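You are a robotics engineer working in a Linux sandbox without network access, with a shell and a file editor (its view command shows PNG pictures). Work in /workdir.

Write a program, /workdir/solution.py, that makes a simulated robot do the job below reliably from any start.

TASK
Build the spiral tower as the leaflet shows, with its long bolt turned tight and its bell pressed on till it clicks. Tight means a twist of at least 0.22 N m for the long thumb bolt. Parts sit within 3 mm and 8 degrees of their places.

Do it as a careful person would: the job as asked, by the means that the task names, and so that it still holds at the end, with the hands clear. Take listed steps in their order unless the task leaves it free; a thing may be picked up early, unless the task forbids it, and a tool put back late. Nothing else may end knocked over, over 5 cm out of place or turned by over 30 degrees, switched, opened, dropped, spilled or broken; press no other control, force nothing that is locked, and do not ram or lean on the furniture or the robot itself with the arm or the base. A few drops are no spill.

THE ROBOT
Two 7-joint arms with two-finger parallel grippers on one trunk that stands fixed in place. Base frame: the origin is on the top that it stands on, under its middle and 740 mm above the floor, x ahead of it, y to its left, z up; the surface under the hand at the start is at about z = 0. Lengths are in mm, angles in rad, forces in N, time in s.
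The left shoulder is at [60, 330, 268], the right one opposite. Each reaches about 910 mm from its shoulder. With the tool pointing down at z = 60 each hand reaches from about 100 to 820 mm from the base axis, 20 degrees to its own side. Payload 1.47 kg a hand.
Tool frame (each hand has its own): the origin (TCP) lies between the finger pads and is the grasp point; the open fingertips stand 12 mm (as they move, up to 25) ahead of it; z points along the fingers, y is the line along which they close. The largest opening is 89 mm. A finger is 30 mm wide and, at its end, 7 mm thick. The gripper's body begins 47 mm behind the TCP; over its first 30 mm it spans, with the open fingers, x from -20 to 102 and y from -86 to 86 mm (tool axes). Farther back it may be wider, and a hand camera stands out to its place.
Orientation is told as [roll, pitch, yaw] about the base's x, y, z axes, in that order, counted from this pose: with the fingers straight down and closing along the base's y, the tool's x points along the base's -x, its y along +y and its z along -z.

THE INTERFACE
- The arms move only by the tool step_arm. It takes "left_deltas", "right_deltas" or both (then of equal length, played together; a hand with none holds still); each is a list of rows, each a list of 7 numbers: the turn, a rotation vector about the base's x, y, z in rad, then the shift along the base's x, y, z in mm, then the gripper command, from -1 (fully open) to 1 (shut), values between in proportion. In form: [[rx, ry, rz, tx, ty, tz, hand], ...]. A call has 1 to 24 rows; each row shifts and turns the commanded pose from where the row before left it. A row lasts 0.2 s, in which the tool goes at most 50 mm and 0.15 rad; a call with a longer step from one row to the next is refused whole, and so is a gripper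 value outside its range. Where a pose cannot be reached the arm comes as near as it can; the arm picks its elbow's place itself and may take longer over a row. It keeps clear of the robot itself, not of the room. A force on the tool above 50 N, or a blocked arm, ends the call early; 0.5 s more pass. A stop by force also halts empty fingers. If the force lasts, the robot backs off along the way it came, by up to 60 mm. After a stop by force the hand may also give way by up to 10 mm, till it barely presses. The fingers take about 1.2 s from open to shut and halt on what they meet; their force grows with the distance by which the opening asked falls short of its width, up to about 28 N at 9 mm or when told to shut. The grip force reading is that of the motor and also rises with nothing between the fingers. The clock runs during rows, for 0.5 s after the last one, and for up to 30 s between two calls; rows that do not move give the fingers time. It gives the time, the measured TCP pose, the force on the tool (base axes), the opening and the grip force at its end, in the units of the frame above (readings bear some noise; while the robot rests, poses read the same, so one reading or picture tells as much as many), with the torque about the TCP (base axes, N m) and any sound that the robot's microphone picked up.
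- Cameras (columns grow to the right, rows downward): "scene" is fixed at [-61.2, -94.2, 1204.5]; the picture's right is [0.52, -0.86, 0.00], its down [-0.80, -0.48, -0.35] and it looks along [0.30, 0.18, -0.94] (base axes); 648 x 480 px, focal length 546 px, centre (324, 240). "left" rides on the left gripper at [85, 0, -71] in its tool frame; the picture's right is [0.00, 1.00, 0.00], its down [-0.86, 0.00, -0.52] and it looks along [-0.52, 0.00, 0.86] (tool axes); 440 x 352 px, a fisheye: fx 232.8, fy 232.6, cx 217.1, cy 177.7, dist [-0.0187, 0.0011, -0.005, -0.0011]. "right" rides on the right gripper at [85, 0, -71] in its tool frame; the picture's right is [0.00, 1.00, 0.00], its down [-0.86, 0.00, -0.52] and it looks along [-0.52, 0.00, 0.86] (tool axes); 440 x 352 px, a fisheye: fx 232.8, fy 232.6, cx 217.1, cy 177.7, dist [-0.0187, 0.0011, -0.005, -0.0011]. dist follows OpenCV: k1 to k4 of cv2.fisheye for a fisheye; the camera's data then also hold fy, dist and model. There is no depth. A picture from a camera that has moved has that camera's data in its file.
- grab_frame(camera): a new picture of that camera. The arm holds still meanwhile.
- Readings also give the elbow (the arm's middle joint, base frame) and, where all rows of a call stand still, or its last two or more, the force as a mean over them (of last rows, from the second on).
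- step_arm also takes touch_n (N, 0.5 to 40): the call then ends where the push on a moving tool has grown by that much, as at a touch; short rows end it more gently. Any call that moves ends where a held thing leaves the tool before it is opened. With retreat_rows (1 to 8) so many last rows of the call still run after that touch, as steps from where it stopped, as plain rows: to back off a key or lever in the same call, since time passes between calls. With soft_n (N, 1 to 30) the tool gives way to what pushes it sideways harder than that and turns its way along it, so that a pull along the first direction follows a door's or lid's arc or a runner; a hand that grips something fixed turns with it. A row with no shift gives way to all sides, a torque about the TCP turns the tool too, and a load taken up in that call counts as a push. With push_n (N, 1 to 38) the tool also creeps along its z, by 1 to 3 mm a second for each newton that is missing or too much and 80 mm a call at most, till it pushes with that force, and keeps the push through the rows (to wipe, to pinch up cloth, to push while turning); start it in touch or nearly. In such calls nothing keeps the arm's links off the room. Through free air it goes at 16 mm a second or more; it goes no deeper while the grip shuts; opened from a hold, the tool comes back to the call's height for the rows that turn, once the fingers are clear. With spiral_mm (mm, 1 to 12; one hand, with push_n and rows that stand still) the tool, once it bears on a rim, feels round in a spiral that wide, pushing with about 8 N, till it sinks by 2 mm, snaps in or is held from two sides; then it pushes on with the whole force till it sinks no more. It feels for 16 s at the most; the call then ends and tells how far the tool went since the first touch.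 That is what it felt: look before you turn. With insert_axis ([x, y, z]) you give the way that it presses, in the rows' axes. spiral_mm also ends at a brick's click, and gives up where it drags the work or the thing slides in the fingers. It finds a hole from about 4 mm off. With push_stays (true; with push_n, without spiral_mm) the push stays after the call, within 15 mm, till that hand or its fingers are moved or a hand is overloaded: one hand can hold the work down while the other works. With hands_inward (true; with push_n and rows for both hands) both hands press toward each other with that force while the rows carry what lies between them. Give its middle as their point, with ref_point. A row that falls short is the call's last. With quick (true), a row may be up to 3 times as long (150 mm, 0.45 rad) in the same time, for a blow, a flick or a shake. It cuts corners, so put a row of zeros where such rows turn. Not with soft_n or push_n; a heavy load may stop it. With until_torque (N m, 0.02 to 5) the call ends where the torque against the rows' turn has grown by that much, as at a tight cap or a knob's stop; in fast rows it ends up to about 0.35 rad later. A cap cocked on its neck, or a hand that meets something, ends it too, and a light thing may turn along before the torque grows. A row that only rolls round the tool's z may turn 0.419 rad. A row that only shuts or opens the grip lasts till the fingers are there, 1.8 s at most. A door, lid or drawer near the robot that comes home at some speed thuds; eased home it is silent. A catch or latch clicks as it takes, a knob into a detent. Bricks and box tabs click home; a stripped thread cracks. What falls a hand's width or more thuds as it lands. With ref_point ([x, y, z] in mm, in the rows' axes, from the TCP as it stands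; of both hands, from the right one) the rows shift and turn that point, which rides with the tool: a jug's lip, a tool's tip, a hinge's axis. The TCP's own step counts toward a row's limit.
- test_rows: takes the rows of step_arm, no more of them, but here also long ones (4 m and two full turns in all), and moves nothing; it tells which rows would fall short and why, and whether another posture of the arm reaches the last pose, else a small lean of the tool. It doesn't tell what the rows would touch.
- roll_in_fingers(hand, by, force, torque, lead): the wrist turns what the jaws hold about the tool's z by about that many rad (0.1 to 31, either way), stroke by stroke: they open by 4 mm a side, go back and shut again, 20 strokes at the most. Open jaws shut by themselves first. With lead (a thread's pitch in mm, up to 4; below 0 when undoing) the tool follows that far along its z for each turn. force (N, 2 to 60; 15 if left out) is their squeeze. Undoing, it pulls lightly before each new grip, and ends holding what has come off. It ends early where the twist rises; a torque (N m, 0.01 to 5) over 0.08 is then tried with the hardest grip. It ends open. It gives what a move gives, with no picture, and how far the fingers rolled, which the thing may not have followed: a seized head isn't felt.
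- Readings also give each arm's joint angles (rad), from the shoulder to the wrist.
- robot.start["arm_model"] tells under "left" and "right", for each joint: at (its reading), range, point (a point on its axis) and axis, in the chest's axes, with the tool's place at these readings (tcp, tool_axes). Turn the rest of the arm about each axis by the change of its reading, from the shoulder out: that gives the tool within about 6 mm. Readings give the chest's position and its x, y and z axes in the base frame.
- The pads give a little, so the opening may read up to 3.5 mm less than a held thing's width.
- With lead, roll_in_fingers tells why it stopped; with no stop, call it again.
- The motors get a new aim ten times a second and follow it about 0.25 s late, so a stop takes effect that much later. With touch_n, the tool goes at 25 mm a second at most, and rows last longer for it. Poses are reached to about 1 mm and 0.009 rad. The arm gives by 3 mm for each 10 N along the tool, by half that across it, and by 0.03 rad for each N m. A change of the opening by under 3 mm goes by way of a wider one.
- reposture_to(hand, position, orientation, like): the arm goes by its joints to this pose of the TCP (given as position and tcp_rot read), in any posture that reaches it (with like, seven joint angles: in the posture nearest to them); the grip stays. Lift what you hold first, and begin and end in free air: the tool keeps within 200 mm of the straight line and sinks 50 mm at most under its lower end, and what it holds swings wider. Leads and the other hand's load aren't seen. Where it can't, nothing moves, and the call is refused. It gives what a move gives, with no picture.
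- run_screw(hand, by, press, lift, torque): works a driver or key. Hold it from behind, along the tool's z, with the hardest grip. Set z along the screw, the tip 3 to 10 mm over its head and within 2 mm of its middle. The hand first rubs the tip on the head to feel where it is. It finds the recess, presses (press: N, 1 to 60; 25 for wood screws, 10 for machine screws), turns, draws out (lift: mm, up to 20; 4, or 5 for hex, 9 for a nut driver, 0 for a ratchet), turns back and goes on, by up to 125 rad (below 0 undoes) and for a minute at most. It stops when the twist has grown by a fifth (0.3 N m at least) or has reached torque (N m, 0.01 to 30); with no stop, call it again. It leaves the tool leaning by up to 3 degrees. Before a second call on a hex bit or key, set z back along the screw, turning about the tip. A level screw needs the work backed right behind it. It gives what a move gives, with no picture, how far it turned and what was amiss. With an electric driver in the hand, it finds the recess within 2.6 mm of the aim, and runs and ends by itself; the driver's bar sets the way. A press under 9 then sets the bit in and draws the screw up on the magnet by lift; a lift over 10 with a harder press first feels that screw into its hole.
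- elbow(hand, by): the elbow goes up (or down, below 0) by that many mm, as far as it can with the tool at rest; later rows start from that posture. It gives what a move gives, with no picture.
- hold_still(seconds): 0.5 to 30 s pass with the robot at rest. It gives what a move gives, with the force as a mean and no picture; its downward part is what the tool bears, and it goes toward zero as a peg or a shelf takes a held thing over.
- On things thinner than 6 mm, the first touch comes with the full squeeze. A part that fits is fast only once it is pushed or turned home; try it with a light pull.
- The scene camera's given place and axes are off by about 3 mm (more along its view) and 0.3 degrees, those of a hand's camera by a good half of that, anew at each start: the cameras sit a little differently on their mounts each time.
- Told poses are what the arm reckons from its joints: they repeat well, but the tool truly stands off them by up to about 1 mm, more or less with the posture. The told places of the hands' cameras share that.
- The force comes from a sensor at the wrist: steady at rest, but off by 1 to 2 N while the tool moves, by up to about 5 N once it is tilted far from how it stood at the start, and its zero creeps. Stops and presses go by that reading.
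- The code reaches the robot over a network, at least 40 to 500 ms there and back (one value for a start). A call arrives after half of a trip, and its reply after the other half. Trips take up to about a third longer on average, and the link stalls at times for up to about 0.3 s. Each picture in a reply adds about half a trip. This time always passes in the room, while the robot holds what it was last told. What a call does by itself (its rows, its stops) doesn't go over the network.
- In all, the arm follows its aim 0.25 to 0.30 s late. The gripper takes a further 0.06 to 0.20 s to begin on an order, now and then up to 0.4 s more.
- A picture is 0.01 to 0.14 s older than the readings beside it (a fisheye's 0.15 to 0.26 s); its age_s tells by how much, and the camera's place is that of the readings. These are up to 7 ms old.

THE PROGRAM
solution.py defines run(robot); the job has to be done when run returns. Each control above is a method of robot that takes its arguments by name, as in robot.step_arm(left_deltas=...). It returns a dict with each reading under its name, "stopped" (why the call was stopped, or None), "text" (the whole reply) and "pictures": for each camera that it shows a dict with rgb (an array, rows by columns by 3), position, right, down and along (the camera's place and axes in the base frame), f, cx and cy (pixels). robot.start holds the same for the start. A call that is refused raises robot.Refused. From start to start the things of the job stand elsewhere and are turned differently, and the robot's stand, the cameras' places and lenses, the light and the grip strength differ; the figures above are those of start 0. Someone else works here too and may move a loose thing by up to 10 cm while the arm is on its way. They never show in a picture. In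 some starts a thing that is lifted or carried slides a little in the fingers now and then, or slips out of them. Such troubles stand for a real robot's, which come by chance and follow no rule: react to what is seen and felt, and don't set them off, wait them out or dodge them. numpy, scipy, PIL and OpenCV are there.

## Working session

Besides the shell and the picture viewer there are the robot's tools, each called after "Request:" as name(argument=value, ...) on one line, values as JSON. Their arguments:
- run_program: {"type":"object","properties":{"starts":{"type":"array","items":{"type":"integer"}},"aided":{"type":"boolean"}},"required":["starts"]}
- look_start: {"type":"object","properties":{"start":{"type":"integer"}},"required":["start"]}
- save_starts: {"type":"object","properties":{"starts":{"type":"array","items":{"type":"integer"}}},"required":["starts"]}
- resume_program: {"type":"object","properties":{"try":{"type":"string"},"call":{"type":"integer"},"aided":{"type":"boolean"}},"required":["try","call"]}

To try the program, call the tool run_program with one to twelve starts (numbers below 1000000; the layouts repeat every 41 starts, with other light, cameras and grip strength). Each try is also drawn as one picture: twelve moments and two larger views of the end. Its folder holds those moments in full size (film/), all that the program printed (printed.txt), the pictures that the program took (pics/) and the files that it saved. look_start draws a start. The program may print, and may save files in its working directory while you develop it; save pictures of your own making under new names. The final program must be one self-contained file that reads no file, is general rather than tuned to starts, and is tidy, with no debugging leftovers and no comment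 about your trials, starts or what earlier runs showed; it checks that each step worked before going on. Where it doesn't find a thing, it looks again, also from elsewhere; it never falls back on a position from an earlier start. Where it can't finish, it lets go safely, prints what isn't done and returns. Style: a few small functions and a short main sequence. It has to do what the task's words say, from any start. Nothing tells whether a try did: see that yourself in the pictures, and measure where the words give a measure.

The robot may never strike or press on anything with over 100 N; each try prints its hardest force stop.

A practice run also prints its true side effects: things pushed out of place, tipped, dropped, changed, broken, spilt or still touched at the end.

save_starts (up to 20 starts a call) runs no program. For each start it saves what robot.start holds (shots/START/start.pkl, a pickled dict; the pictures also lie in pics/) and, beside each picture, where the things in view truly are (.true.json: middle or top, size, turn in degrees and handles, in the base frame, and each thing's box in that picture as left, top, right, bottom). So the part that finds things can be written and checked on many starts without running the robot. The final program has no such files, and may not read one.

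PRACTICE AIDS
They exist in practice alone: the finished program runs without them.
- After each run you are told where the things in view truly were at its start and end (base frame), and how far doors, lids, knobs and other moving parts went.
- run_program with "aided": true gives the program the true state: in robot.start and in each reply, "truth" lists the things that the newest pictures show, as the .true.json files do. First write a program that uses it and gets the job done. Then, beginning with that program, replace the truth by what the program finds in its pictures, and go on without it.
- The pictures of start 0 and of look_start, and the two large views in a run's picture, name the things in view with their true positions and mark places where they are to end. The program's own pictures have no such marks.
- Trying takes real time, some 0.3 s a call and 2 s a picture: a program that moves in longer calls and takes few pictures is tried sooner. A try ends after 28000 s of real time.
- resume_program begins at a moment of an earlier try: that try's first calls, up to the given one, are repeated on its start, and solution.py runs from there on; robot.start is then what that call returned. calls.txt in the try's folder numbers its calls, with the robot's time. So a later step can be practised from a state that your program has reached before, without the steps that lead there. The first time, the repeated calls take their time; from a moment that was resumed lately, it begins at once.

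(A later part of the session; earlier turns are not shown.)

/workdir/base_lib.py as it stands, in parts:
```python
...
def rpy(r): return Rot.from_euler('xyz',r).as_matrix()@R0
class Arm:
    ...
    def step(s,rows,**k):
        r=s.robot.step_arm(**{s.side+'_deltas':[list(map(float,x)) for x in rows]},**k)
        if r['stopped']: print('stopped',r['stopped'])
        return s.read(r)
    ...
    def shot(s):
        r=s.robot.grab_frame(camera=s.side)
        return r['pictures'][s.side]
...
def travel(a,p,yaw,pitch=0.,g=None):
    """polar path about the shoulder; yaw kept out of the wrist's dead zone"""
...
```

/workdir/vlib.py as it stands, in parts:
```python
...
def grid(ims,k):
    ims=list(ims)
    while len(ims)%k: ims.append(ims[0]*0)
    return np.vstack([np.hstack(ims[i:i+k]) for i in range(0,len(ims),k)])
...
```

View /workdir/tmp/a.png

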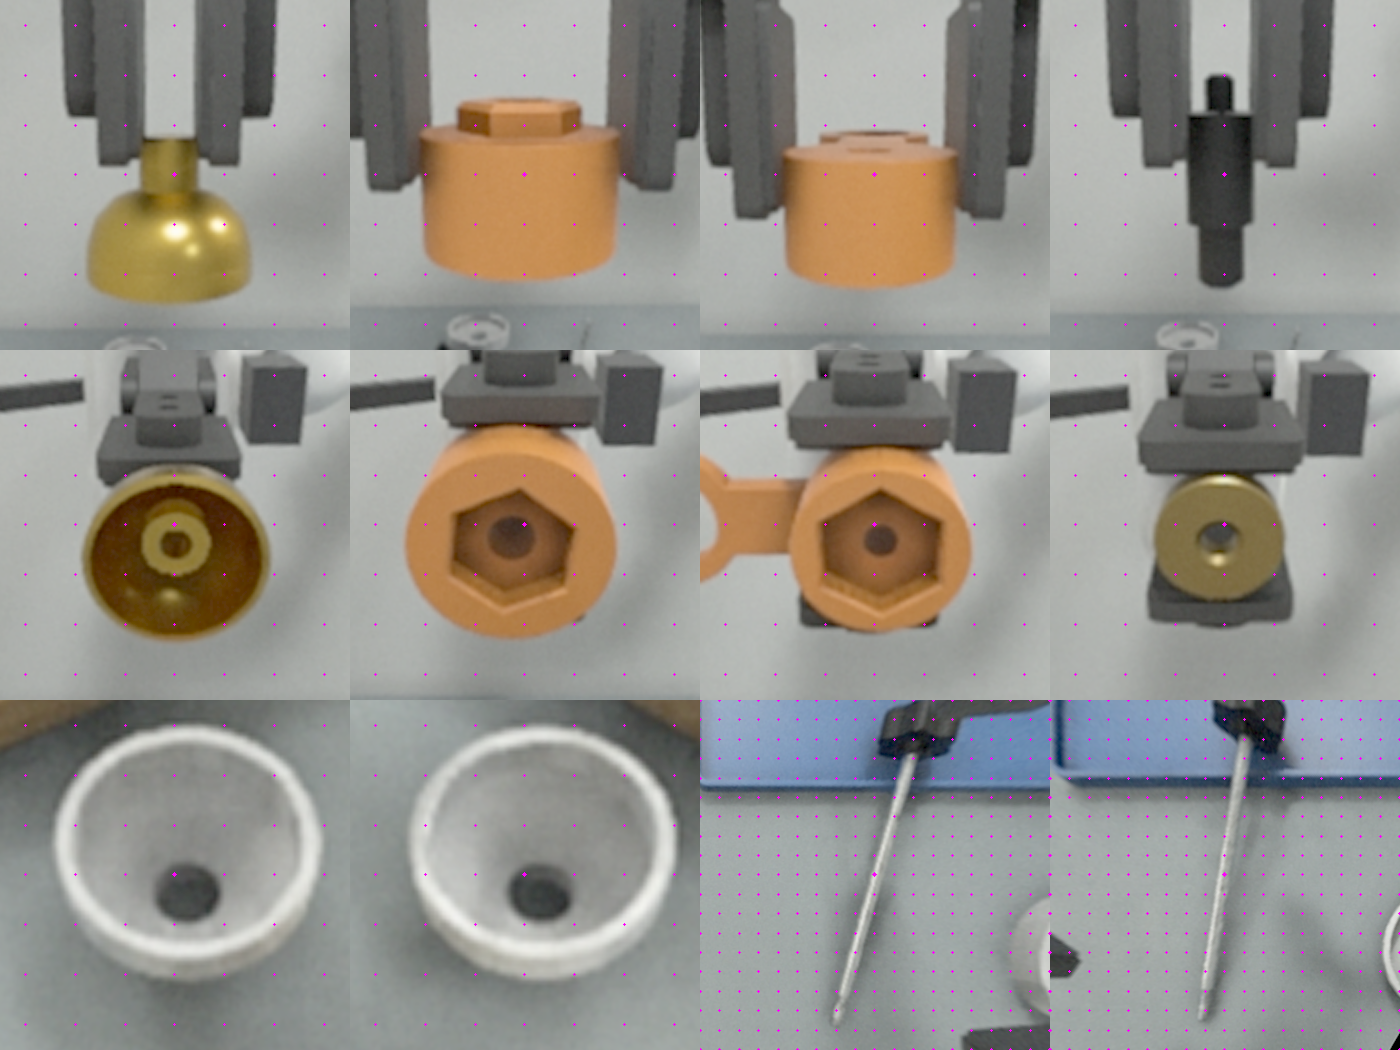

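```bash
cd /workdir
cat > explore.py <<'E'
def run(robot):
    L=Arm(robot,'left'); A=Arm(robot,'right')
    out=[]
    def look(a,cam,yaw):
        R=rpy([0,0.54,yaw])
        r=travel(a,np.array(cam)-R@np.array([85,0,-71]),yaw,0.54); a.step([[0]*6+[-1]])
        out.append((a.side,a.shot(),a.p,a.R))
    look(L,[380,440,340],-np.pi/2)
    for y in (-520,-280,-40): look(A,[380,y,340],np.pi/2)
    travel(A,[380,-400,230],np.pi)
    for y in (220,0): look(L,[380,y,340],-np.pi/2)
    pickle.dump(out,open('survey.pkl','wb'))
E
cat base_lib.py explore.py > solution.py
cat > tmp/v2.py <<'E'
import sys; sys.path.insert(0,'.')
from vlib import *
ims=[]
for s in (3,28):
    ims+=[c['rgb'][...,::-1] for _,c,_,_ in pickle.load(open(f'runs/007_start{s}/survey.pkl','rb'))]
cv2.imwrite('tmp/a.png',grid(ims,3))
E
python tmp/v2.py
```

```text
(no output)
```

View /workdir/tmp/a.png

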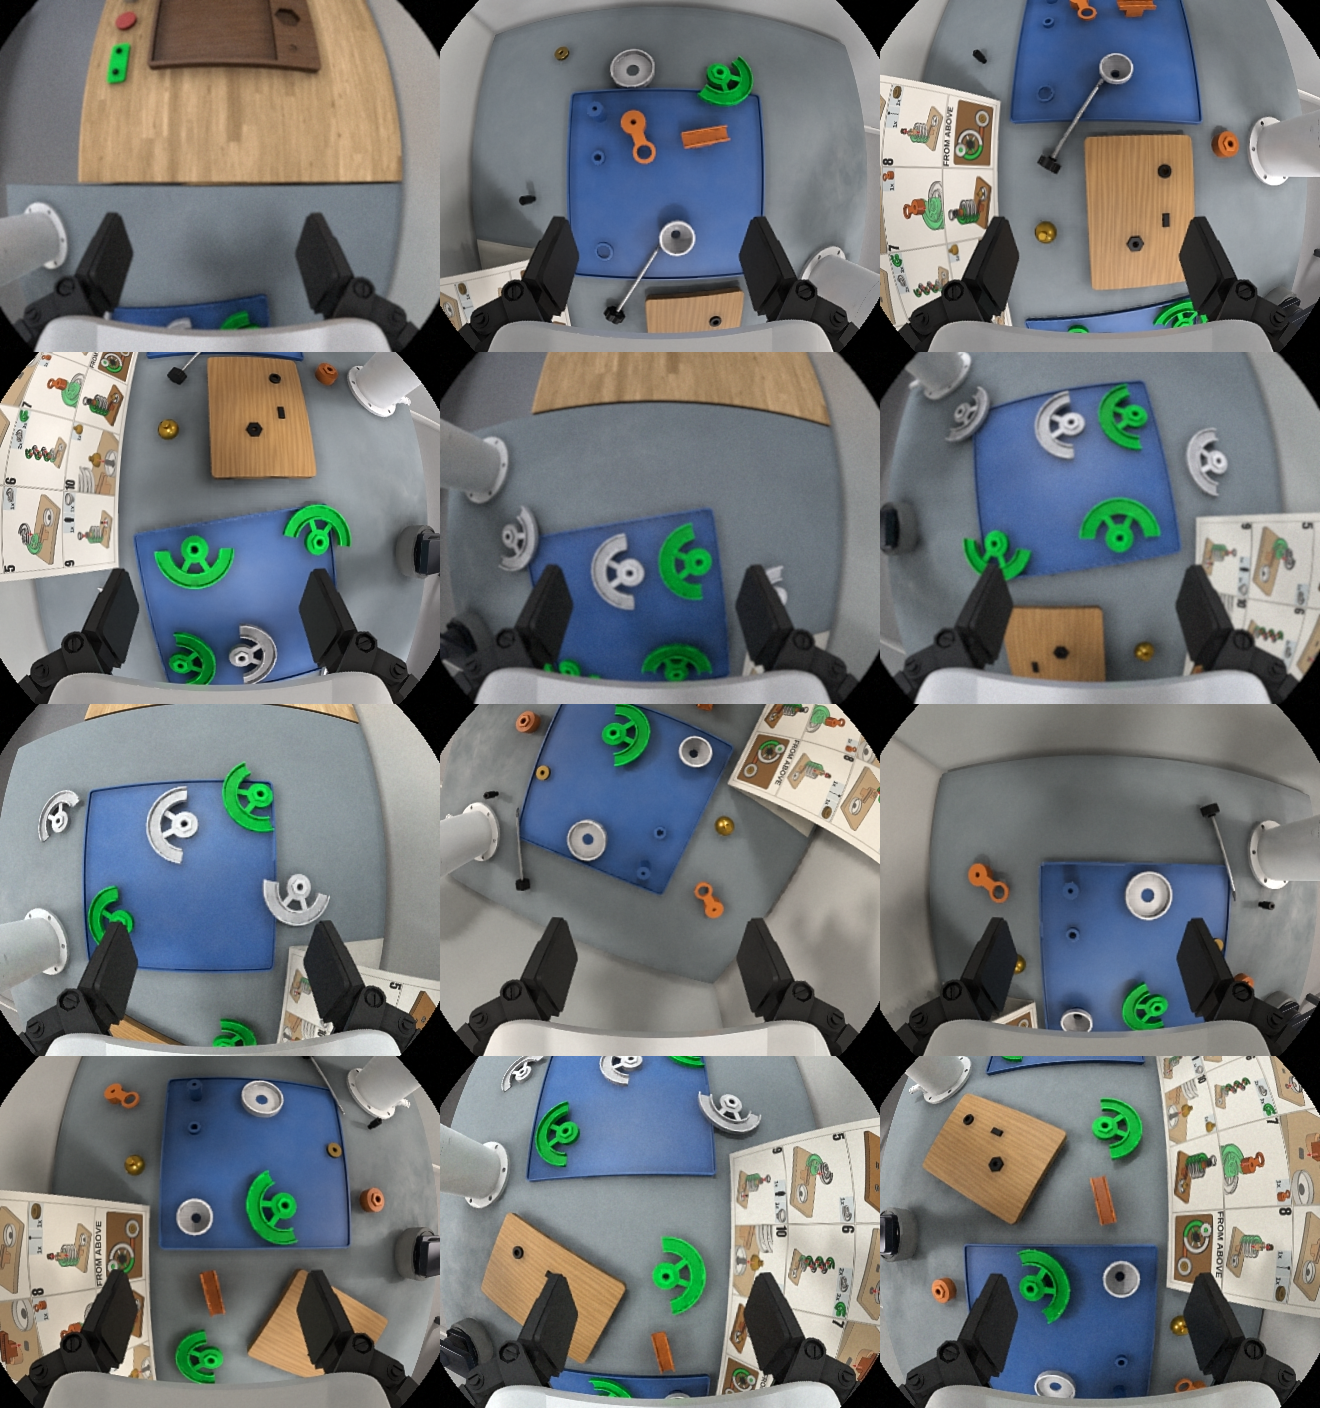

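Request:
run_program(starts=[1,5,9,12,14,17,21,25])

```text
start 1: the program ran to its end; ended at 29 s after 20 calls; force stops 0; side effects: none; picture: runs/008_start1/film.png
truly, at the start (base frame, mm): spiral tower base middle [345.0, -194.0, 14.0], turned 98.0 degrees; foot drum middle [121.0, -576.0, 15.0], turned 169.0 degrees; catch cup middle [302.0, -595.0, 12.0], turned -94.0 degrees; run-out chute middle [181.0, -427.0, 17.0], turned -129.0 degrees; spiral ramp middle [176.0, 36.0, 11.0], turned -61.0 degrees; spiral ramp middle [366.0, 172.0, 15.0], turned -4.0 degrees; spiral ramp middle [361.0, -429.0, 15.0], turned 99.0 degrees; spiral ramp middle [551.0, 76.0, 12.0], turned 62.0 degrees; spiral ramp middle [491.0, 191.0, 15.0], turned -86.0 degrees; spiral ramp middle [269.0, 171.0, 15.0], turned 0.0 degrees; spiral ramp middle [357.0, 25.0, 15.0], turned 122.0 degrees; funnel bracket middle [267.0, -741.0, 11.0], turned -48.0 degrees; brass collar middle [487.0, -320.0, 4.0], turned 168.0 degrees; ball funnel middle [175.0, -142.0, 16.0], turned 162.0 degrees; bell post middle [543.0, -485.0, 22.0], turned 116.0 degrees; long thumb bolt middle [513.0, -680.0, 9.0], turned 166.0 degrees
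truly, at the end (base frame, mm): spiral tower base middle [345.0, -194.0, 14.0], turned 98.0 degrees; catch cup middle [302.0, -595.0, 12.0], turned -94.0 degrees; run-out chute middle [181.0, -427.0, 17.0], turned -129.0 degrees; spiral ramp middle [176.0, 36.0, 11.0], turned -61.0 degrees; spiral ramp middle [366.0, 172.0, 15.0], turned -4.0 degrees; spiral ramp middle [361.0, -429.0, 15.0], turned 99.0 degrees; spiral ramp middle [551.0, 76.0, 12.0], turned 62.0 degrees; spiral ramp middle [491.0, 191.0, 15.0], turned -86.0 degrees; spiral ramp middle [269.0, 171.0, 15.0], turned 0.0 degrees; spiral ramp middle [357.0, 25.0, 15.0], turned 122.0 degrees; funnel bracket middle [267.0, -741.0, 11.0], turned -48.0 degrees; brass collar middle [487.0, -320.0, 4.0], turned 168.0 degrees; ball funnel middle [175.0, -142.0, 16.0], turned 162.0 degrees; bell post middle [543.0, -485.0, 22.0], turned 116.0 degrees; long thumb bolt middle [513.0, -680.0, 9.0], turned 166.0 degrees; brass bell middle [427.0, -536.0, 18.0], turned -25.0 degrees

start 5: the program ran to its end; ended at 32 s after 20 calls; force stops 0; side effects: none; picture: runs/008_start5/film.png
truly, at the start (base frame, mm): spiral tower base middle [320.0, -205.0, 14.0], turned -90.0 degrees; foot drum middle [197.0, -304.0, 15.0], turned 67.0 degrees; catch cup middle [281.0, -580.0, 12.0], turned -139.0 degrees; run-out chute middle [397.0, -735.0, 17.0], turned -43.0 degrees; spiral ramp middle [234.0, 100.0, 15.0], turned 79.0 degrees; spiral ramp middle [348.0, 193.0, 15.0], turned -4.0 degrees; spiral ramp middle [354.0, -433.0, 15.0], turned -113.0 degrees; spiral ramp middle [443.0, 38.0, 15.0], turned -174.0 degrees; spiral ramp middle [526.0, 231.0, 13.0], turned 64.0 degrees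; spiral ramp middle [234.0, 279.0, 14.0], turned 144.0 degrees; spiral ramp middle [349.0, 50.0, 15.0], turned -3.0 degrees; funnel bracket middle [569.0, -667.0, 11.0], turned -47.0 degrees; brass collar middle [166.0, -535.0, 4.0], turned -136.0 degrees; ball funnel middle [399.0, -545.0, 20.0], turned 51.0 degrees; bell post middle [351.0, -350.0, 22.0], turned 89.0 degrees; long thumb bolt middle [133.0, -609.0, 9.0], turned 36.0 degrees
truly, at the end (base frame, mm): spiral tower base middle [320.0, -205.0, 14.0], turned -90.0 degrees; foot drum middle [197.0, -304.0, 15.0], turned 67.0 degrees; catch cup middle [281.0, -580.0, 12.0], turned -139.0 degrees; run-out chute middle [397.0, -735.0, 17.0], turned -43.0 degrees; spiral ramp middle [234.0, 100.0, 15.0], turned 79.0 degrees; spiral ramp middle [348.0, 193.0, 15.0], turned -4.0 degrees; spiral ramp middle [354.0, -433.0, 15.0], turned -113.0 degrees; spiral ramp middle [443.0, 38.0, 15.0], turned -174.0 degrees; spiral ramp middle [526.0, 231.0, 13.0], turned 64.0 degrees; spiral ramp middle [234.0, 279.0, 14.0], turned 144.0 degrees; spiral ramp middle [349.0, 50.0, 15.0], turned -3.0 degrees; funnel bracket middle [569.0, -667.0, 11.0], turned -47.0 degrees; brass collar middle [166.0, -535.0, 4.0], turned -136.0 degrees; ball funnel middle [399.0, -545.0, 20.0], turned 51.0 degrees; bell post middle [351.0, -350.0, 22.0], turned 89.0 degrees; long thumb bolt middle [133.0, -609.0, 9.0], turned 36.0 degrees

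start 9: the program ran to its end; ended at 30 s after 20 calls; force stops 0; side effects: none; picture: runs/008_start9/film.png
truly, at the start (base frame, mm): spiral tower base middle [227.0, -43.0, 14.0], turned 4.0 degrees; foot drum middle [484.0, -114.0, 15.0], turned 26.0 degrees; catch cup middle [172.0, -513.0, 8.0], turned -89.0 degrees; run-out chute middle [425.0, -485.0, 21.0], turned -9.0 degrees; spiral ramp middle [183.0, 159.0, 11.0], turned -54.0 degrees; spiral ramp middle [366.0, 322.0, 15.0], turned -4.0 degrees; spiral ramp middle [334.0, -271.0, 15.0], turned -99.0 degrees; spiral ramp middle [463.0, 180.0, 15.0], turned -2.0 degrees; spiral ramp middle [463.0, 321.0, 15.0], turned 1.0 degrees; spiral ramp middle [209.0, 391.0, 13.0], turned -140.0 degrees; spiral ramp middle [338.0, 169.0, 15.0], turned 144.0 degrees; funnel bracket middle [193.0, -221.0, 11.0], turned -155.0 degrees; brass collar middle [201.0, -345.0, 4.0], turned 126.0 degrees; ball funnel middle [483.0, -421.0, 20.0], turned -97.0 degrees; bell post middle [364.0, -561.0, 22.0], turned 44.0 degrees; long thumb bolt middle [537.0, -561.0, 9.0], turned -67.0 degrees
truly, at the end (base frame, mm): spiral tower base middle [227.0, -43.0, 14.0], turned 4.0 degrees; foot drum middle [484.0, -114.0, 15.0], turned 26.0 degrees; catch cup middle [172.0, -513.0, 8.0], turned -89.0 degrees; run-out chute middle [425.0, -485.0, 21.0], turned -9.0 degrees; spiral ramp middle [183.0, 159.0, 11.0], turned -54.0 degrees; spiral ramp middle [366.0, 322.0, 15.0], turned -4.0 degrees; spiral ramp middle [334.0, -271.0, 15.0], turned -99.0 degrees; spiral ramp middle [463.0, 180.0, 15.0], turned -2.0 degrees; spiral ramp middle [463.0, 321.0, 15.0], turned 1.0 degrees; spiral ramp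 middle [209.0, 391.0, 13.0], turned -140.0 degrees; spiral ramp middle [338.0, 169.0, 15.0], turned 144.0 degrees; funnel bracket middle [193.0, -221.0, 11.0], turned -155.0 degrees; brass collar middle [201.0, -345.0, 4.0], turned 126.0 degrees; ball funnel middle [483.0, -421.0, 20.0], turned -97.0 degrees; bell post middle [364.0, -561.0, 22.0], turned 44.0 degrees; long thumb bolt middle [537.0, -561.0, 9.0], turned -67.0 degrees

start 12: the program ran to its end; ended at 33 s after 20 calls; force stops 0; side effects: none; picture: runs/008_start12/film.png
truly, at the start (base frame, mm): spiral tower base middle [357.0, -172.0, 14.0], turned 3.0 degrees; foot drum middle [180.0, -183.0, 15.0], turned 125.0 degrees; catch cup middle [176.0, -404.0, 8.0], turned 31.0 degrees; run-out chute middle [160.0, -521.0, 17.0], turned -169.0 degrees; spiral ramp middle [179.0, 9.0, 14.0], turned -142.0 degrees; spiral ramp middle [338.0, 183.0, 15.0], turned -2.0 degrees; spiral ramp middle [298.0, -417.0, 15.0], turned -5.0 degrees; spiral ramp middle [440.0, 43.0, 15.0], turned 0.0 degrees; spiral ramp middle [500.0, 258.0, 14.0], turned 26.0 degrees; spiral ramp middle [227.0, 186.0, 15.0], turned 169.0 degrees; spiral ramp middle [343.0, 40.0, 15.0], turned -1.0 degrees; funnel bracket middle [321.0, -710.0, 11.0], turned -125.0 degrees; brass collar middle [473.0, -713.0, 4.0], turned 66.0 degrees; ball funnel middle [623.0, -529.0, 16.0], turned -48.0 degrees; bell post middle [451.0, -334.0, 22.0], turned 28.0 degrees; long thumb bolt middle [238.0, -545.0, 15.0], turned 133.0 degrees
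truly, at the end (base frame, mm): spiral tower base middle [357.0, -172.0, 14.0], turned 3.0 degrees; foot drum middle [180.0, -183.0, 15.0], turned 125.0 degrees; catch cup middle [176.0, -404.0, 8.0], turned 31.0 degrees; run-out chute middle [160.0, -521.0, 17.0], turned -169.0 degrees; spiral ramp middle [179.0, 9.0, 14.0], turned -142.0 degrees; spiral ramp middle [338.0, 183.0, 15.0], turned -2.0 degrees; spiral ramp middle [298.0, -417.0, 15.0], turned -5.0 degrees; spiral ramp middle [440.0, 43.0, 15.0], turned 0.0 degrees; spiral ramp middle [500.0, 258.0, 14.0], turned 26.0 degrees; spiral ramp middle [227.0, 186.0, 15.0], turned 169.0 degrees; spiral ramp middle [343.0, 40.0, 15.0], turned -1.0 degrees; funnel bracket middle [321.0, -710.0, 11.0], turned -125.0 degrees; brass collar middle [473.0, -713.0, 4.0], turned 66.0 degrees; ball funnel middle [623.0, -529.0, 16.0], turned -48.0 degrees; bell post middle [451.0, -334.0, 22.0], turned 28.0 degrees; long thumb bolt middle [238.0, -545.0, 15.0], turned 133.0 degrees

start 14: the program ran to its end; ended at 36 s after 21 calls; force stops 1, the hardest at 57 N; side effects: none; picture: runs/008_start14/film.png
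truly, at the start (base frame, mm): spiral tower base middle [276.0, 156.0, 14.0], turned -83.0 degrees; foot drum middle [241.0, -57.0, 19.0], turned 23.0 degrees; catch cup middle [118.0, 33.0, 8.0], turned 43.0 degrees; run-out chute middle [558.0, -269.0, 17.0], turned -46.0 degrees; spiral ramp middle [204.0, 369.0, 15.0], turned 3.0 degrees; spiral ramp middle [338.0, 570.0, 16.0], turned -42.0 degrees; spiral ramp middle [267.0, -387.0, 11.0], turned 75.0 degrees; spiral ramp middle [398.0, 372.0, 15.0], turned -1.0 degrees; spiral ramp middle [549.0, 516.0, 11.0], turned -152.0 degrees; spiral ramp middle [180.0, 551.0, 16.0], turned 9.0 degrees; spiral ramp middle [301.0, 371.0, 15.0], turned -2.0 degrees; funnel bracket middle [221.0, -150.0, 15.0], turned 8.0 degrees; brass collar middle [431.0, -255.0, 8.0], turned -93.0 degrees; ball funnel middle [421.0, 167.0, 16.0], turned -65.0 degrees; bell post middle [192.0, -272.0, 26.0], turned -58.0 degrees; long thumb bolt middle [579.0, -186.0, 9.0], turned 99.0 degrees
truly, at the end (base frame, mm): spiral tower base middle [276.0, 156.0, 14.0], turned -83.0 degrees; foot drum middle [241.0, -57.0, 19.0], turned 23.0 degrees; catch cup middle [118.0, 33.0, 8.0], turned 43.0 degrees; run-out chute middle [558.0, -269.0, 17.0], turned -46.0 degrees; spiral ramp middle [204.0, 369.0, 15.0], turned 3.0 degrees; spiral ramp middle [338.0, 570.0, 16.0], turned -42.0 degrees; spiral ramp middle [267.0, -387.0, 11.0], turned 75.0 degrees; spiral ramp middle [398.0, 372.0, 15.0], turned -1.0 degrees; spiral ramp middle [549.0, 516.0, 11.0], turned -152.0 degrees; spiral ramp middle [180.0, 551.0, 16.0], turned 9.0 degrees; spiral ramp middle [301.0, 371.0, 15.0], turned -2.0 degrees; funnel bracket middle [221.0,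 -150.0, 15.0], turned 8.0 degrees; brass collar middle [431.0, -255.0, 8.0], turned -93.0 degrees; ball funnel middle [421.0, 167.0, 16.0], turned -65.0 degrees; bell post middle [192.0, -272.0, 26.0], turned -58.0 degrees; long thumb bolt middle [579.0, -186.0, 9.0], turned 99.0 degrees
stopped stopped in row 12 (right hand): the force on the tool passed its limit at 57 N (the readings are from after the stop); the commanded pose is now the measured one

start 17: the program ran to its end; ended at 32 s after 20 calls; force stops 0; side effects: none; picture: runs/008_start17/film.png
truly, at the start (base frame, mm): spiral tower base middle [320.0, -55.0, 14.0], turned -90.0 degrees; foot drum middle [178.0, -13.0, 15.0], turned -37.0 degrees; catch cup middle [268.0, -540.0, 8.0], turned -41.0 degrees; run-out chute middle [487.0, -530.0, 17.0], turned 16.0 degrees; spiral ramp middle [269.0, 178.0, 15.0], turned 2.0 degrees; spiral ramp middle [366.0, 322.0, 15.0], turned -4.0 degrees; spiral ramp middle [345.0, -400.0, 15.0], turned -119.0 degrees; spiral ramp middle [463.0, 180.0, 15.0], turned -2.0 degrees; spiral ramp middle [636.0, 299.0, 11.0], turned 25.0 degrees; spiral ramp middle [176.0, 310.0, 11.0], turned 16.0 degrees; spiral ramp middle [366.0, 180.0, 15.0], turned -3.0 degrees; funnel bracket middle [150.0, -264.0, 11.0], turned 82.0 degrees; brass collar middle [430.0, -592.0, 4.0], turned 78.0 degrees; ball funnel middle [465.0, 27.0, 16.0], turned 104.0 degrees; bell post middle [433.0, -131.0, 22.0], turned -174.0 degrees; long thumb bolt middle [543.0, -302.0, 13.0], turned -42.0 degrees
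truly, at the end (base frame, mm): spiral tower base middle [320.0, -55.0, 14.0], turned -90.0 degrees; foot drum middle [178.0, -13.0, 15.0], turned -37.0 degrees; catch cup middle [268.0, -540.0, 8.0], turned -41.0 degrees; run-out chute middle [487.0, -530.0, 17.0], turned 16.0 degrees; spiral ramp middle [269.0, 178.0, 15.0], turned 2.0 degrees; spiral ramp middle [366.0, 322.0, 15.0], turned -4.0 degrees; spiral ramp middle [345.0, -400.0, 15.0], turned -119.0 degrees; spiral ramp middle [463.0, 180.0, 15.0], turned -2.0 degrees; spiral ramp middle [636.0, 299.0, 11.0], turned 25.0 degrees; spiral ramp middle [176.0, 310.0, 11.0], turned 16.0 degrees; spiral ramp middle [366.0, 180.0, 15.0], turned -3.0 degrees; funnel bracket middle [150.0, -264.0, 11.0], turned 82.0 degrees; brass collar middle [430.0, -592.0, 4.0], turned 78.0 degrees; ball funnel middle [465.0, 27.0, 16.0], turned 104.0 degrees; bell post middle [433.0, -131.0, 22.0], turned -174.0 degrees; long thumb bolt middle [543.0, -302.0, 13.0], turned -42.0 degrees

start 21: the program ran to its end; ended at 34 s after 20 calls; force stops 0; side effects: none; picture: runs/008_start21/film.png
truly, at the start (base frame, mm): spiral tower base middle [193.0, -45.0, 14.0], turned 23.0 degrees; foot drum middle [441.0, -65.0, 15.0], turned -104.0 degrees; catch cup middle [290.0, -453.0, 12.0], turned 180.0 degrees; run-out chute middle [267.0, -301.0, 21.0], turned -13.0 degrees; spiral ramp middle [174.0, 172.0, 11.0], turned -42.0 degrees; spiral ramp middle [334.0, 346.0, 15.0], turned 98.0 degrees; spiral ramp middle [356.0, -291.0, 15.0], turned 2.0 degrees; spiral ramp middle [355.0, 179.0, 15.0], turned 92.0 degrees; spiral ramp middle [470.0, 316.0, 15.0], turned -151.0 degrees; spiral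 ramp middle [195.0, 284.0, 15.0], turned 137.0 degrees; spiral ramp middle [390.0, 36.0, 11.0], turned 12.0 degrees; funnel bracket middle [426.0, -153.0, 11.0], turned 58.0 degrees; brass collar middle [255.0, -591.0, 4.0], turned -94.0 degrees; ball funnel middle [550.0, -395.0, 16.0], turned -81.0 degrees; bell post middle [292.0, -244.0, 26.0], turned -108.0 degrees; long thumb bolt middle [261.0, -363.0, 11.0], turned -106.0 degrees
truly, at the end (base frame, mm): spiral tower base middle [193.0, -45.0, 14.0], turned 23.0 degrees; foot drum middle [441.0, -65.0, 15.0], turned -104.0 degrees; catch cup middle [290.0, -453.0, 12.0], turned 180.0 degrees; run-out chute middle [267.0, -301.0, 21.0], turned -13.0 degrees; spiral ramp middle [174.0, 172.0, 11.0], turned -42.0 degrees; spiral ramp middle [334.0, 346.0, 15.0], turned 98.0 degrees; spiral ramp middle [356.0, -291.0, 15.0], turned 2.0 degrees; spiral ramp middle [355.0, 179.0, 15.0], turned 92.0 degrees; spiral ramp middle [470.0, 316.0, 15.0], turned -151.0 degrees; spiral ramp middle [195.0, 284.0, 15.0], turned 137.0 degrees; spiral ramp middle [390.0, 36.0, 11.0], turned 12.0 degrees; funnel bracket middle [426.0, -153.0, 11.0], turned 58.0 degrees; brass collar middle [255.0, -591.0, 4.0], turned -94.0 degrees; ball funnel middle [550.0, -395.0, 16.0], turned -81.0 degrees; bell post middle [292.0, -244.0, 26.0], turned -108.0 degrees; long thumb bolt middle [261.0, -363.0, 11.0], turned -106.0 degrees

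start 25: the program ran to its end; ended at 33 s after 21 calls; force stops 0; side effects: none; picture: runs/008_start25/film.png
truly, at the start (base frame, mm): spiral tower base middle [298.0, 76.0, 14.0], turned -166.0 degrees; foot drum middle [191.0, -285.0, 15.0], turned 149.0 degrees; catch cup middle [270.0, -479.0, 8.0], turned 147.0 degrees; run-out chute middle [477.0, -29.0, 17.0], turned 30.0 degrees; spiral ramp middle [248.0, 292.0, 15.0], turned 97.0 degrees; spiral ramp middle [344.0, 446.0, 15.0], turned 2.0 degrees; spiral ramp middle [333.0, -144.0, 16.0], turned -73.0 degrees; spiral ramp middle [455.0, 314.0, 15.0], turned 4.0 degrees; spiral ramp middle [441.0, 454.0, 15.0], turned 7.0 degrees; spiral ramp middle [170.0, 436.0, 12.0], turned -74.0 degrees; spiral ramp middle [359.0, 304.0, 15.0], turned 3.0 degrees; funnel bracket middle [295.0, -354.0, 15.0], turned -59.0 degrees; brass collar middle [425.0, -387.0, 8.0], turned 163.0 degrees; ball funnel middle [475.0, 44.0, 16.0], turned 97.0 degrees; bell post middle [628.0, -274.0, 22.0], turned -68.0 degrees; long thumb bolt middle [403.0, -264.0, 13.0], turned -66.0 degrees
truly, at the end (base frame, mm): spiral tower base middle [298.0, 76.0, 14.0], turned -166.0 degrees; foot drum middle [191.0, -285.0, 15.0], turned 149.0 degrees; catch cup middle [270.0, -479.0, 8.0], turned 147.0 degrees; run-out chute middle [477.0, -29.0, 17.0], turned 30.0 degrees; spiral ramp middle [248.0, 292.0, 15.0], turned 97.0 degrees; spiral ramp middle [344.0, 446.0, 15.0], turned 2.0 degrees; spiral ramp middle [333.0, -144.0, 16.0], turned -73.0 degrees; spiral ramp middle [455.0, 314.0, 15.0], turned 4.0 degrees; spiral ramp middle [441.0, 454.0, 15.0], turned 7.0 degrees; spiral ramp middle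 [170.0, 436.0, 12.0], turned -74.0 degrees; spiral ramp middle [359.0, 304.0, 15.0], turned 3.0 degrees; funnel bracket middle [295.0, -354.0, 15.0], turned -59.0 degrees; brass collar middle [425.0, -387.0, 8.0], turned 163.0 degrees; ball funnel middle [475.0, 44.0, 16.0], turned 97.0 degrees; bell post middle [628.0, -274.0, 22.0], turned -68.0 degrees; long thumb bolt middle [403.0, -264.0, 13.0], turned -66.0 degrees
stopped stopped in row 8 (right hand): the arm was blocked (forearm on something outside); the commanded pose is now the measured one
```

```bash
cd /workdir; cat runs/008_start14/calls.txt | cut -c1-200 | head -12; cat runs/008_start25/calls.txt | cut -c1-200 | head -12; ls runs/008_start14/film; python - <<'E'
import sys; sys.path.insert(0,'.')
from vlib import *
np.set_printoptions(precision=1,suppress=True)
ims=[]
for s in (14,25):
    o=pickle.load(open(f'runs/008_start{s}/survey.pkl','rb'))
    print([c['position'] for _,c,_,_ in o])
    S=pickle.load(open(f'shots/{s}/start.pkl','rb')); print(S['right_position'],S['right_elbow'],S['right_joint angles'],S['left_position'])
    ims+=[cv2.resize(S['pictures']['scene']['rgb'][...,::-1],(440,352)),S['pictures']['right']['rgb'][...,::-1],o[1][1]['rgb'][...,::-1]]
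cv2.imwrite('tmp/a.png',grid(ims,3))
for s in range(31):
    S=pickle.load(open(f'shots/{s}/start.pkl','rb')); print(s,np.array(S['left_position']).round(),np.array(S['right_position']).round(),end=' | ')
E
```

```text
1 5.5 s step_arm
2 8.6 s step_arm
3 9.5 s step_arm
4 9.7 s grab_frame
5 15.5 s step_arm
6 18.5 s step_arm
7 19.5 s step_arm
8 19.7 s grab_frame
9 21.9 s step_arm
10 22.8 s step_arm
11 23.0 s grab_frame
12 25.2 s step_arm
1 5.6 s step_arm
2 8.6 s step_arm
3 9.3 s step_arm
4 9.4 s grab_frame
5 14.8 s step_arm
6 17.8 s step_arm
7 18.6 s step_arm
8 18.6 s grab_frame
9 20.6 s step_arm
10 21.4 s step_arm
11 21.5 s grab_frame
12 23.6 s step_arm
00_0s.png
01_5s.png
02_5s.png
03_15s.png
04_15s.png
05_22s.png
06_22s.png
07_30s.png
08_30s.png
09_35s.png
10_35s.png
11_36s.png
[array([379.5, 440. , 337.6]), array([ 415.5, -477.8,  348.5]), array([ 380.4, -280.3,  341.4]), array([379.8, -40.6, 340. ]), array([379.5, 220.2, 339.7]), array([380.4,   0.1, 338.8])]
[406.6, -221.4, 297.0] [-0.1, -354.0, 559.1] [0.349, -0.394, -0.037, 2.231, -0.016, 1.304, -2.822] [378.0, 104.1, 323.7]
[array([379.5, 440.2, 339.6]), array([ 379. , -520.1,  339.3]), array([ 379.7, -281.2,  340.7]), array([380.3, -40.2, 340. ]), array([381. , 220.2, 339.8]), array([394.4,  88.8, 338.9])]
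[357.6, -160.9, 342.5] [32.9, -434.0, 546.0] [1.107, -0.524, -0.44, 2.147, -0.215, 1.478, -2.402] [442.5, 135.4, 268.4]
0 [460.  47. 255.] [ 460. -431.  301.] | 1 [462. -14. 288.] [ 376. -488.  354.] | 2 [463.  -4. 334.] [ 424. -324.  297.] | 3 [462. -24. 271.] [ 187. -710.  327.] | 4 [426. 182. 287.] [ 426. -181.  303.] | 5 [388. -53. 301.] [ 186. -710.  297.] | 6 [461. -35. 224.] [ 430. -412.  254.] | 7 [418. 197. 276.] [ 435. -158.  285.] | 8 [390. -29. 331.] [ 418. -486.  265.] | 9 [458. -68. 255.] [ 300. -452.  307.] | 10 [462. -21. 348.] [ 153. -609.  354.] | 11 [389.  39. 282.] [ 414. -478.  327.] | 12 [387. -60. 294.] [  69. -730.  354.] | 13 [352. 172. 353.] [ 364. -145.  329.] | 14 [378. 104. 324.] [ 407. -221.  297.] | 15 [384. -76. 300.] [  69. -730.  323.] | 16 [462. -24. 309.] [ 341. -513.  291.] | 17 [462. -27. 258.] [ 413. -517.  312.] | 18 [460. -54. 257.] [ 381. -504.  288.] | 19 [495.   4. 274.] [ 361. -438.  353.] | 20 [387. -62. 302.] [ 370. -535.  254.] | 21 [389. -41. 322.] [ 374. -520.  301.] | 22 [359. 157. 318.] [ 364. -144.  318.] | 23 [513.  -6. 280.] [ 474. -388.  252.] | 24 [370. 128. 344.] [ 409. -217.  326.] | 25 [442. 135. 268.] [ 358. -161.  342.] | 26 [451. 102. 259.] [ 376. -271.  295.] | 27 [464.  -3. 296.] [  68. -731.  317.] | 28 [348. 178. 334.] [ 375. -113.  323.] | 29 [452. 197. 279.] [ 432. -168.  261.] | 30 [444. 132. 249.] [ 388. -254.  288.] | 
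```

View /workdir/tmp/a.png

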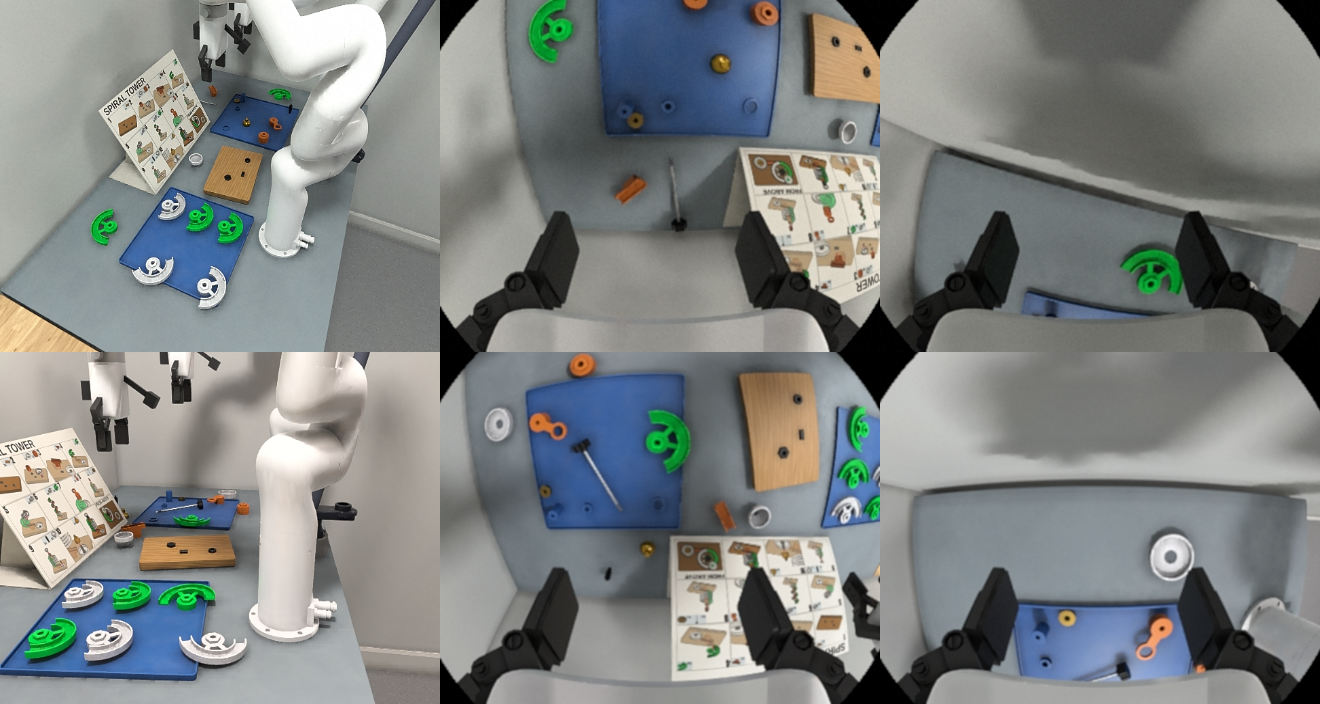

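```bash
cd /workdir; cat runs/008_start25/calls.txt | tail -10; cat runs/008_start25/printed.txt; ls runs/008_start25 runs/008_start25/film; cat runs/007_start28/printed.txt runs/007_start28/log.txt; python - <<'E'
import sys; sys.path.insert(0,'.')
from vlib import *
f=sorted(glob.glob('runs/008_start25/film/*.png'))
cv2.imwrite('tmp/a.png',grid([cv2.resize(cv2.imread(f[i]),(560,420)) for i in (3,7,9,11)],2))
E
```

```text
12 23.6 s step_arm
13 24.4 s step_arm
14 24.4 s grab_frame
15 26.8 s step_arm
16 29.4 s step_arm
17 31.0 s step_arm
18 31.1 s grab_frame
19 32.5 s step_arm
20 33.3 s step_arm
21 33.3 s grab_frame
stopped stopped in row 8 (right hand): the arm was blocked (forearm on something outside); the commanded pose is now the measured one
runs/008_start25:
calls.txt
film
film.png
pics
printed.txt
solution.py
survey.pkl

runs/008_start25/film:
00_0s.png
01_6s.png
02_6s.png
03_15s.png
04_15s.png
05_21s.png
06_21s.png
07_27s.png
08_27s.png
09_32s.png
10_32s.png
11_33s.png
stopped stopped in row 11 (right hand): the arm was blocked (forearm on something outside); the commanded pose is now the measured one
left [380.5 403.6 236.7] [-0.529 -0.59   0.569  2.562 -0.269  1.082  1.662] 8.5 13.986913204193115
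right [ 412.8 -201.1  299.1] [ 0.456 -0.337 -0.159  2.171  0.082  1.326 -1.693] 12.9 21.15995454788208
right [ 379.9 -243.5  234.6] [-0.77  -0.775  1.124  2.347  0.159  1.304  1.691] 20.6 31.293476343154907
right [380.2  -3.7 235.1] [-1.182 -0.827  1.714  1.627  0.344  1.669  2.032] 23.6 35.510926961898804
left [379.8 183.3 235.6] [-0.475 -0.33   1.073  2.21  -0.173  1.386  2.159] 29.8 43.78114557266235
left [380.1 -36.1 235.3] [ 0.278  0.672  1.061  1.41  -0.709  1.922  2.902] 32.6 47.7839937210083
end 1798043166.3228633 1798043214.10845
```

View /workdir/tmp/a.png

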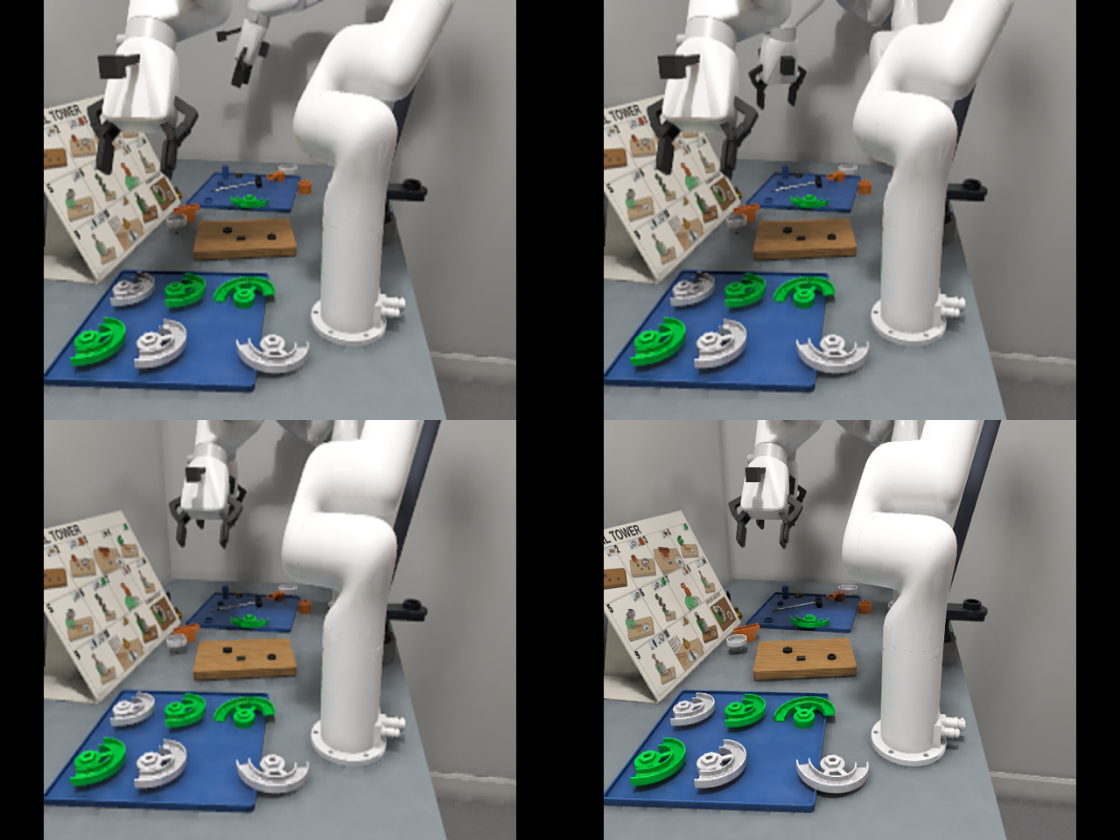

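```bash
cd /workdir; cat > explore.py <<'E'
def run(robot):
    L=Arm(robot,'left'); A=Arm(robot,'right')
    def say(r): print(r['right_position'],r['right_elbow'],r['right_joint angles'],r['left_elbow'],r['left_joint angles'])
    say(robot.start)
    for i in range(3): say(L.step([[0]*6+[-1]]*5))
    travel(L,[330,330,330],np.pi/2,0.0); say(L.last)
    travel(L,[330,230,430],np.pi/2,0.5);travel(L,[330,130,480],np.pi/2,1.5); say(L.last); L.step([[0]*6+[-1]]*2); L.shot()
    print(robot.elbow(hand='right',by=100)['text'])
    L.shot()
E
cat base_lib.py explore.py > solution.py
```

```text
(no output)
```

Request:
resume_program(try="008_start25", call=17)

```text
start 25: the program ran to its end; ended at 48 s after 10 calls; force stops 0; side effects: none; picture: runs/009_start25/film.png
truly, at the start (base frame, mm): spiral tower base middle [298.0, 76.0, 14.0], turned -166.0 degrees; foot drum middle [191.0, -285.0, 15.0], turned 149.0 degrees; catch cup middle [270.0, -479.0, 8.0], turned 147.0 degrees; run-out chute middle [477.0, -29.0, 17.0], turned 30.0 degrees; spiral ramp middle [248.0, 292.0, 15.0], turned 97.0 degrees; spiral ramp middle [344.0, 446.0, 15.0], turned 2.0 degrees; spiral ramp middle [333.0, -144.0, 16.0], turned -73.0 degrees; spiral ramp middle [455.0, 314.0, 15.0], turned 4.0 degrees; spiral ramp middle [441.0, 454.0, 15.0], turned 7.0 degrees; spiral ramp middle [170.0, 436.0, 12.0], turned -74.0 degrees; spiral ramp middle [359.0, 304.0, 15.0], turned 3.0 degrees; funnel bracket middle [295.0, -354.0, 15.0], turned -59.0 degrees; brass collar middle [425.0, -387.0, 8.0], turned 163.0 degrees; ball funnel middle [475.0, 44.0, 16.0], turned 97.0 degrees; bell post middle [628.0, -274.0, 22.0], turned -68.0 degrees; long thumb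 bolt middle [403.0, -264.0, 13.0], turned -66.0 degrees
truly, at the end (base frame, mm): spiral tower base middle [298.0, 76.0, 14.0], turned -166.0 degrees; foot drum middle [191.0, -285.0, 15.0], turned 149.0 degrees; catch cup middle [270.0, -479.0, 8.0], turned 147.0 degrees; run-out chute middle [477.0, -29.0, 17.0], turned 30.0 degrees; spiral ramp middle [248.0, 292.0, 15.0], turned 97.0 degrees; spiral ramp middle [344.0, 446.0, 15.0], turned 2.0 degrees; spiral ramp middle [333.0, -144.0, 16.0], turned -73.0 degrees; spiral ramp middle [455.0, 314.0, 15.0], turned 4.0 degrees; spiral ramp middle [441.0, 454.0, 15.0], turned 7.0 degrees; spiral ramp middle [170.0, 436.0, 12.0], turned -74.0 degrees; spiral ramp middle [359.0, 304.0, 15.0], turned 3.0 degrees; funnel bracket middle [295.0, -354.0, 15.0], turned -59.0 degrees; brass collar middle [425.0, -387.0, 8.0], turned 163.0 degrees; ball funnel middle [475.0, 44.0, 16.0], turned 97.0 degrees; bell post middle [628.0, -274.0, 22.0], turned -68.0 degrees; long thumb bolt middle [403.0, -264.0, 13.0], turned -66.0 degrees
[438.1, -204.3, 237.5] [145.0, -504.0, 494.0] [-1.354, 0.785, 2.096, 2.304, -0.953, 1.447, 1.922] [-19.0, 190.1, 518.1] [-0.745, -0.607, 1.241, 2.21, 0.072, 1.37, 1.918]
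[438.1, -204.3, 237.5] [145.0, -504.0, 494.0] [-1.354, 0.785, 2.096, 2.304, -0.953, 1.447, 1.922] [-19.0, 190.1, 518.1] [-0.745, -0.607, 1.241, 2.21, 0.072, 1.37, 1.918]
[438.1, -204.3, 237.5] [145.0, -504.0, 494.0] [-1.353, 0.785, 2.096, 2.304, -0.953, 1.447, 1.922] [-19.0, 190.1, 518.1] [-0.745, -0.607, 1.241, 2.21, 0.072, 1.37, 1.918]
[438.1, -204.3, 237.5] [145.0, -504.0, 494.0] [-1.353, 0.785, 2.096, 2.304, -0.953, 1.447, 1.922] [-19.0, 190.1, 518.1] [-0.745, -0.607, 1.241, 2.21, 0.072, 1.37, 1.918]
[438.1, -204.3, 237.5] [145.0, -504.0, 494.0] [-1.354, 0.785, 2.096, 2.304, -0.953, 1.447, 1.922] [-83.2, 423.1, 512.0] [0.48, -0.777, -0.316, 2.36, -0.218, 1.529, -1.312]
[438.1, -204.3, 237.5] [145.0, -504.0, 494.0] [-1.354, 0.785, 2.096, 2.304, -0.953, 1.447, 1.922] [-64.9, 516.1, 463.1] [0.843, -0.995, -0.618, 2.569, 1.033, 1.042, -1.635]
time_s: 47.4
left_position: [330.6, 130.2, 479.3]
left_tcp_rot: [-0.058, 1.501, 1.517]
left_contact_force: [1.9, 0.0, -2.6]
left_wrist_torque: [-0.38, 0.02, -0.28]
left_gripper_width: 88.9
left_gripper_force: 0.1
left_joint angles: [0.841, -0.997, -0.618, 2.569, 1.031, 1.042, -1.635]
left_elbow: [-66.1, 516.1, 462.9]
right_position: [437.5, -205.0, 237.2]
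right_tcp_rot: [-0.007, 0.288, 2.336]
right_contact_force: [0.3, 0.1, 0.0]
right_wrist_torque: [-0.03, 0.03, -0.01]
right_gripper_width: 88.9
right_gripper_force: 0.0
right_joint angles: [-2.171, 0.36, 2.676, 2.367, -0.501, 1.075, 1.566]
right_elbow: [45.9, -391.9, 558.9]
right hand out of reach, approached as far as the arm can: row 1
chest position: [0.2, 0.0, 268.0]
chest axes: [[1.0, 0.0001, 0.0], [-0.0001, 1.0, 0.0], [0.0, 0.0, 1.0]]
hardest press of base, trunk or arm so far: 141 N
stops so far: 1
```

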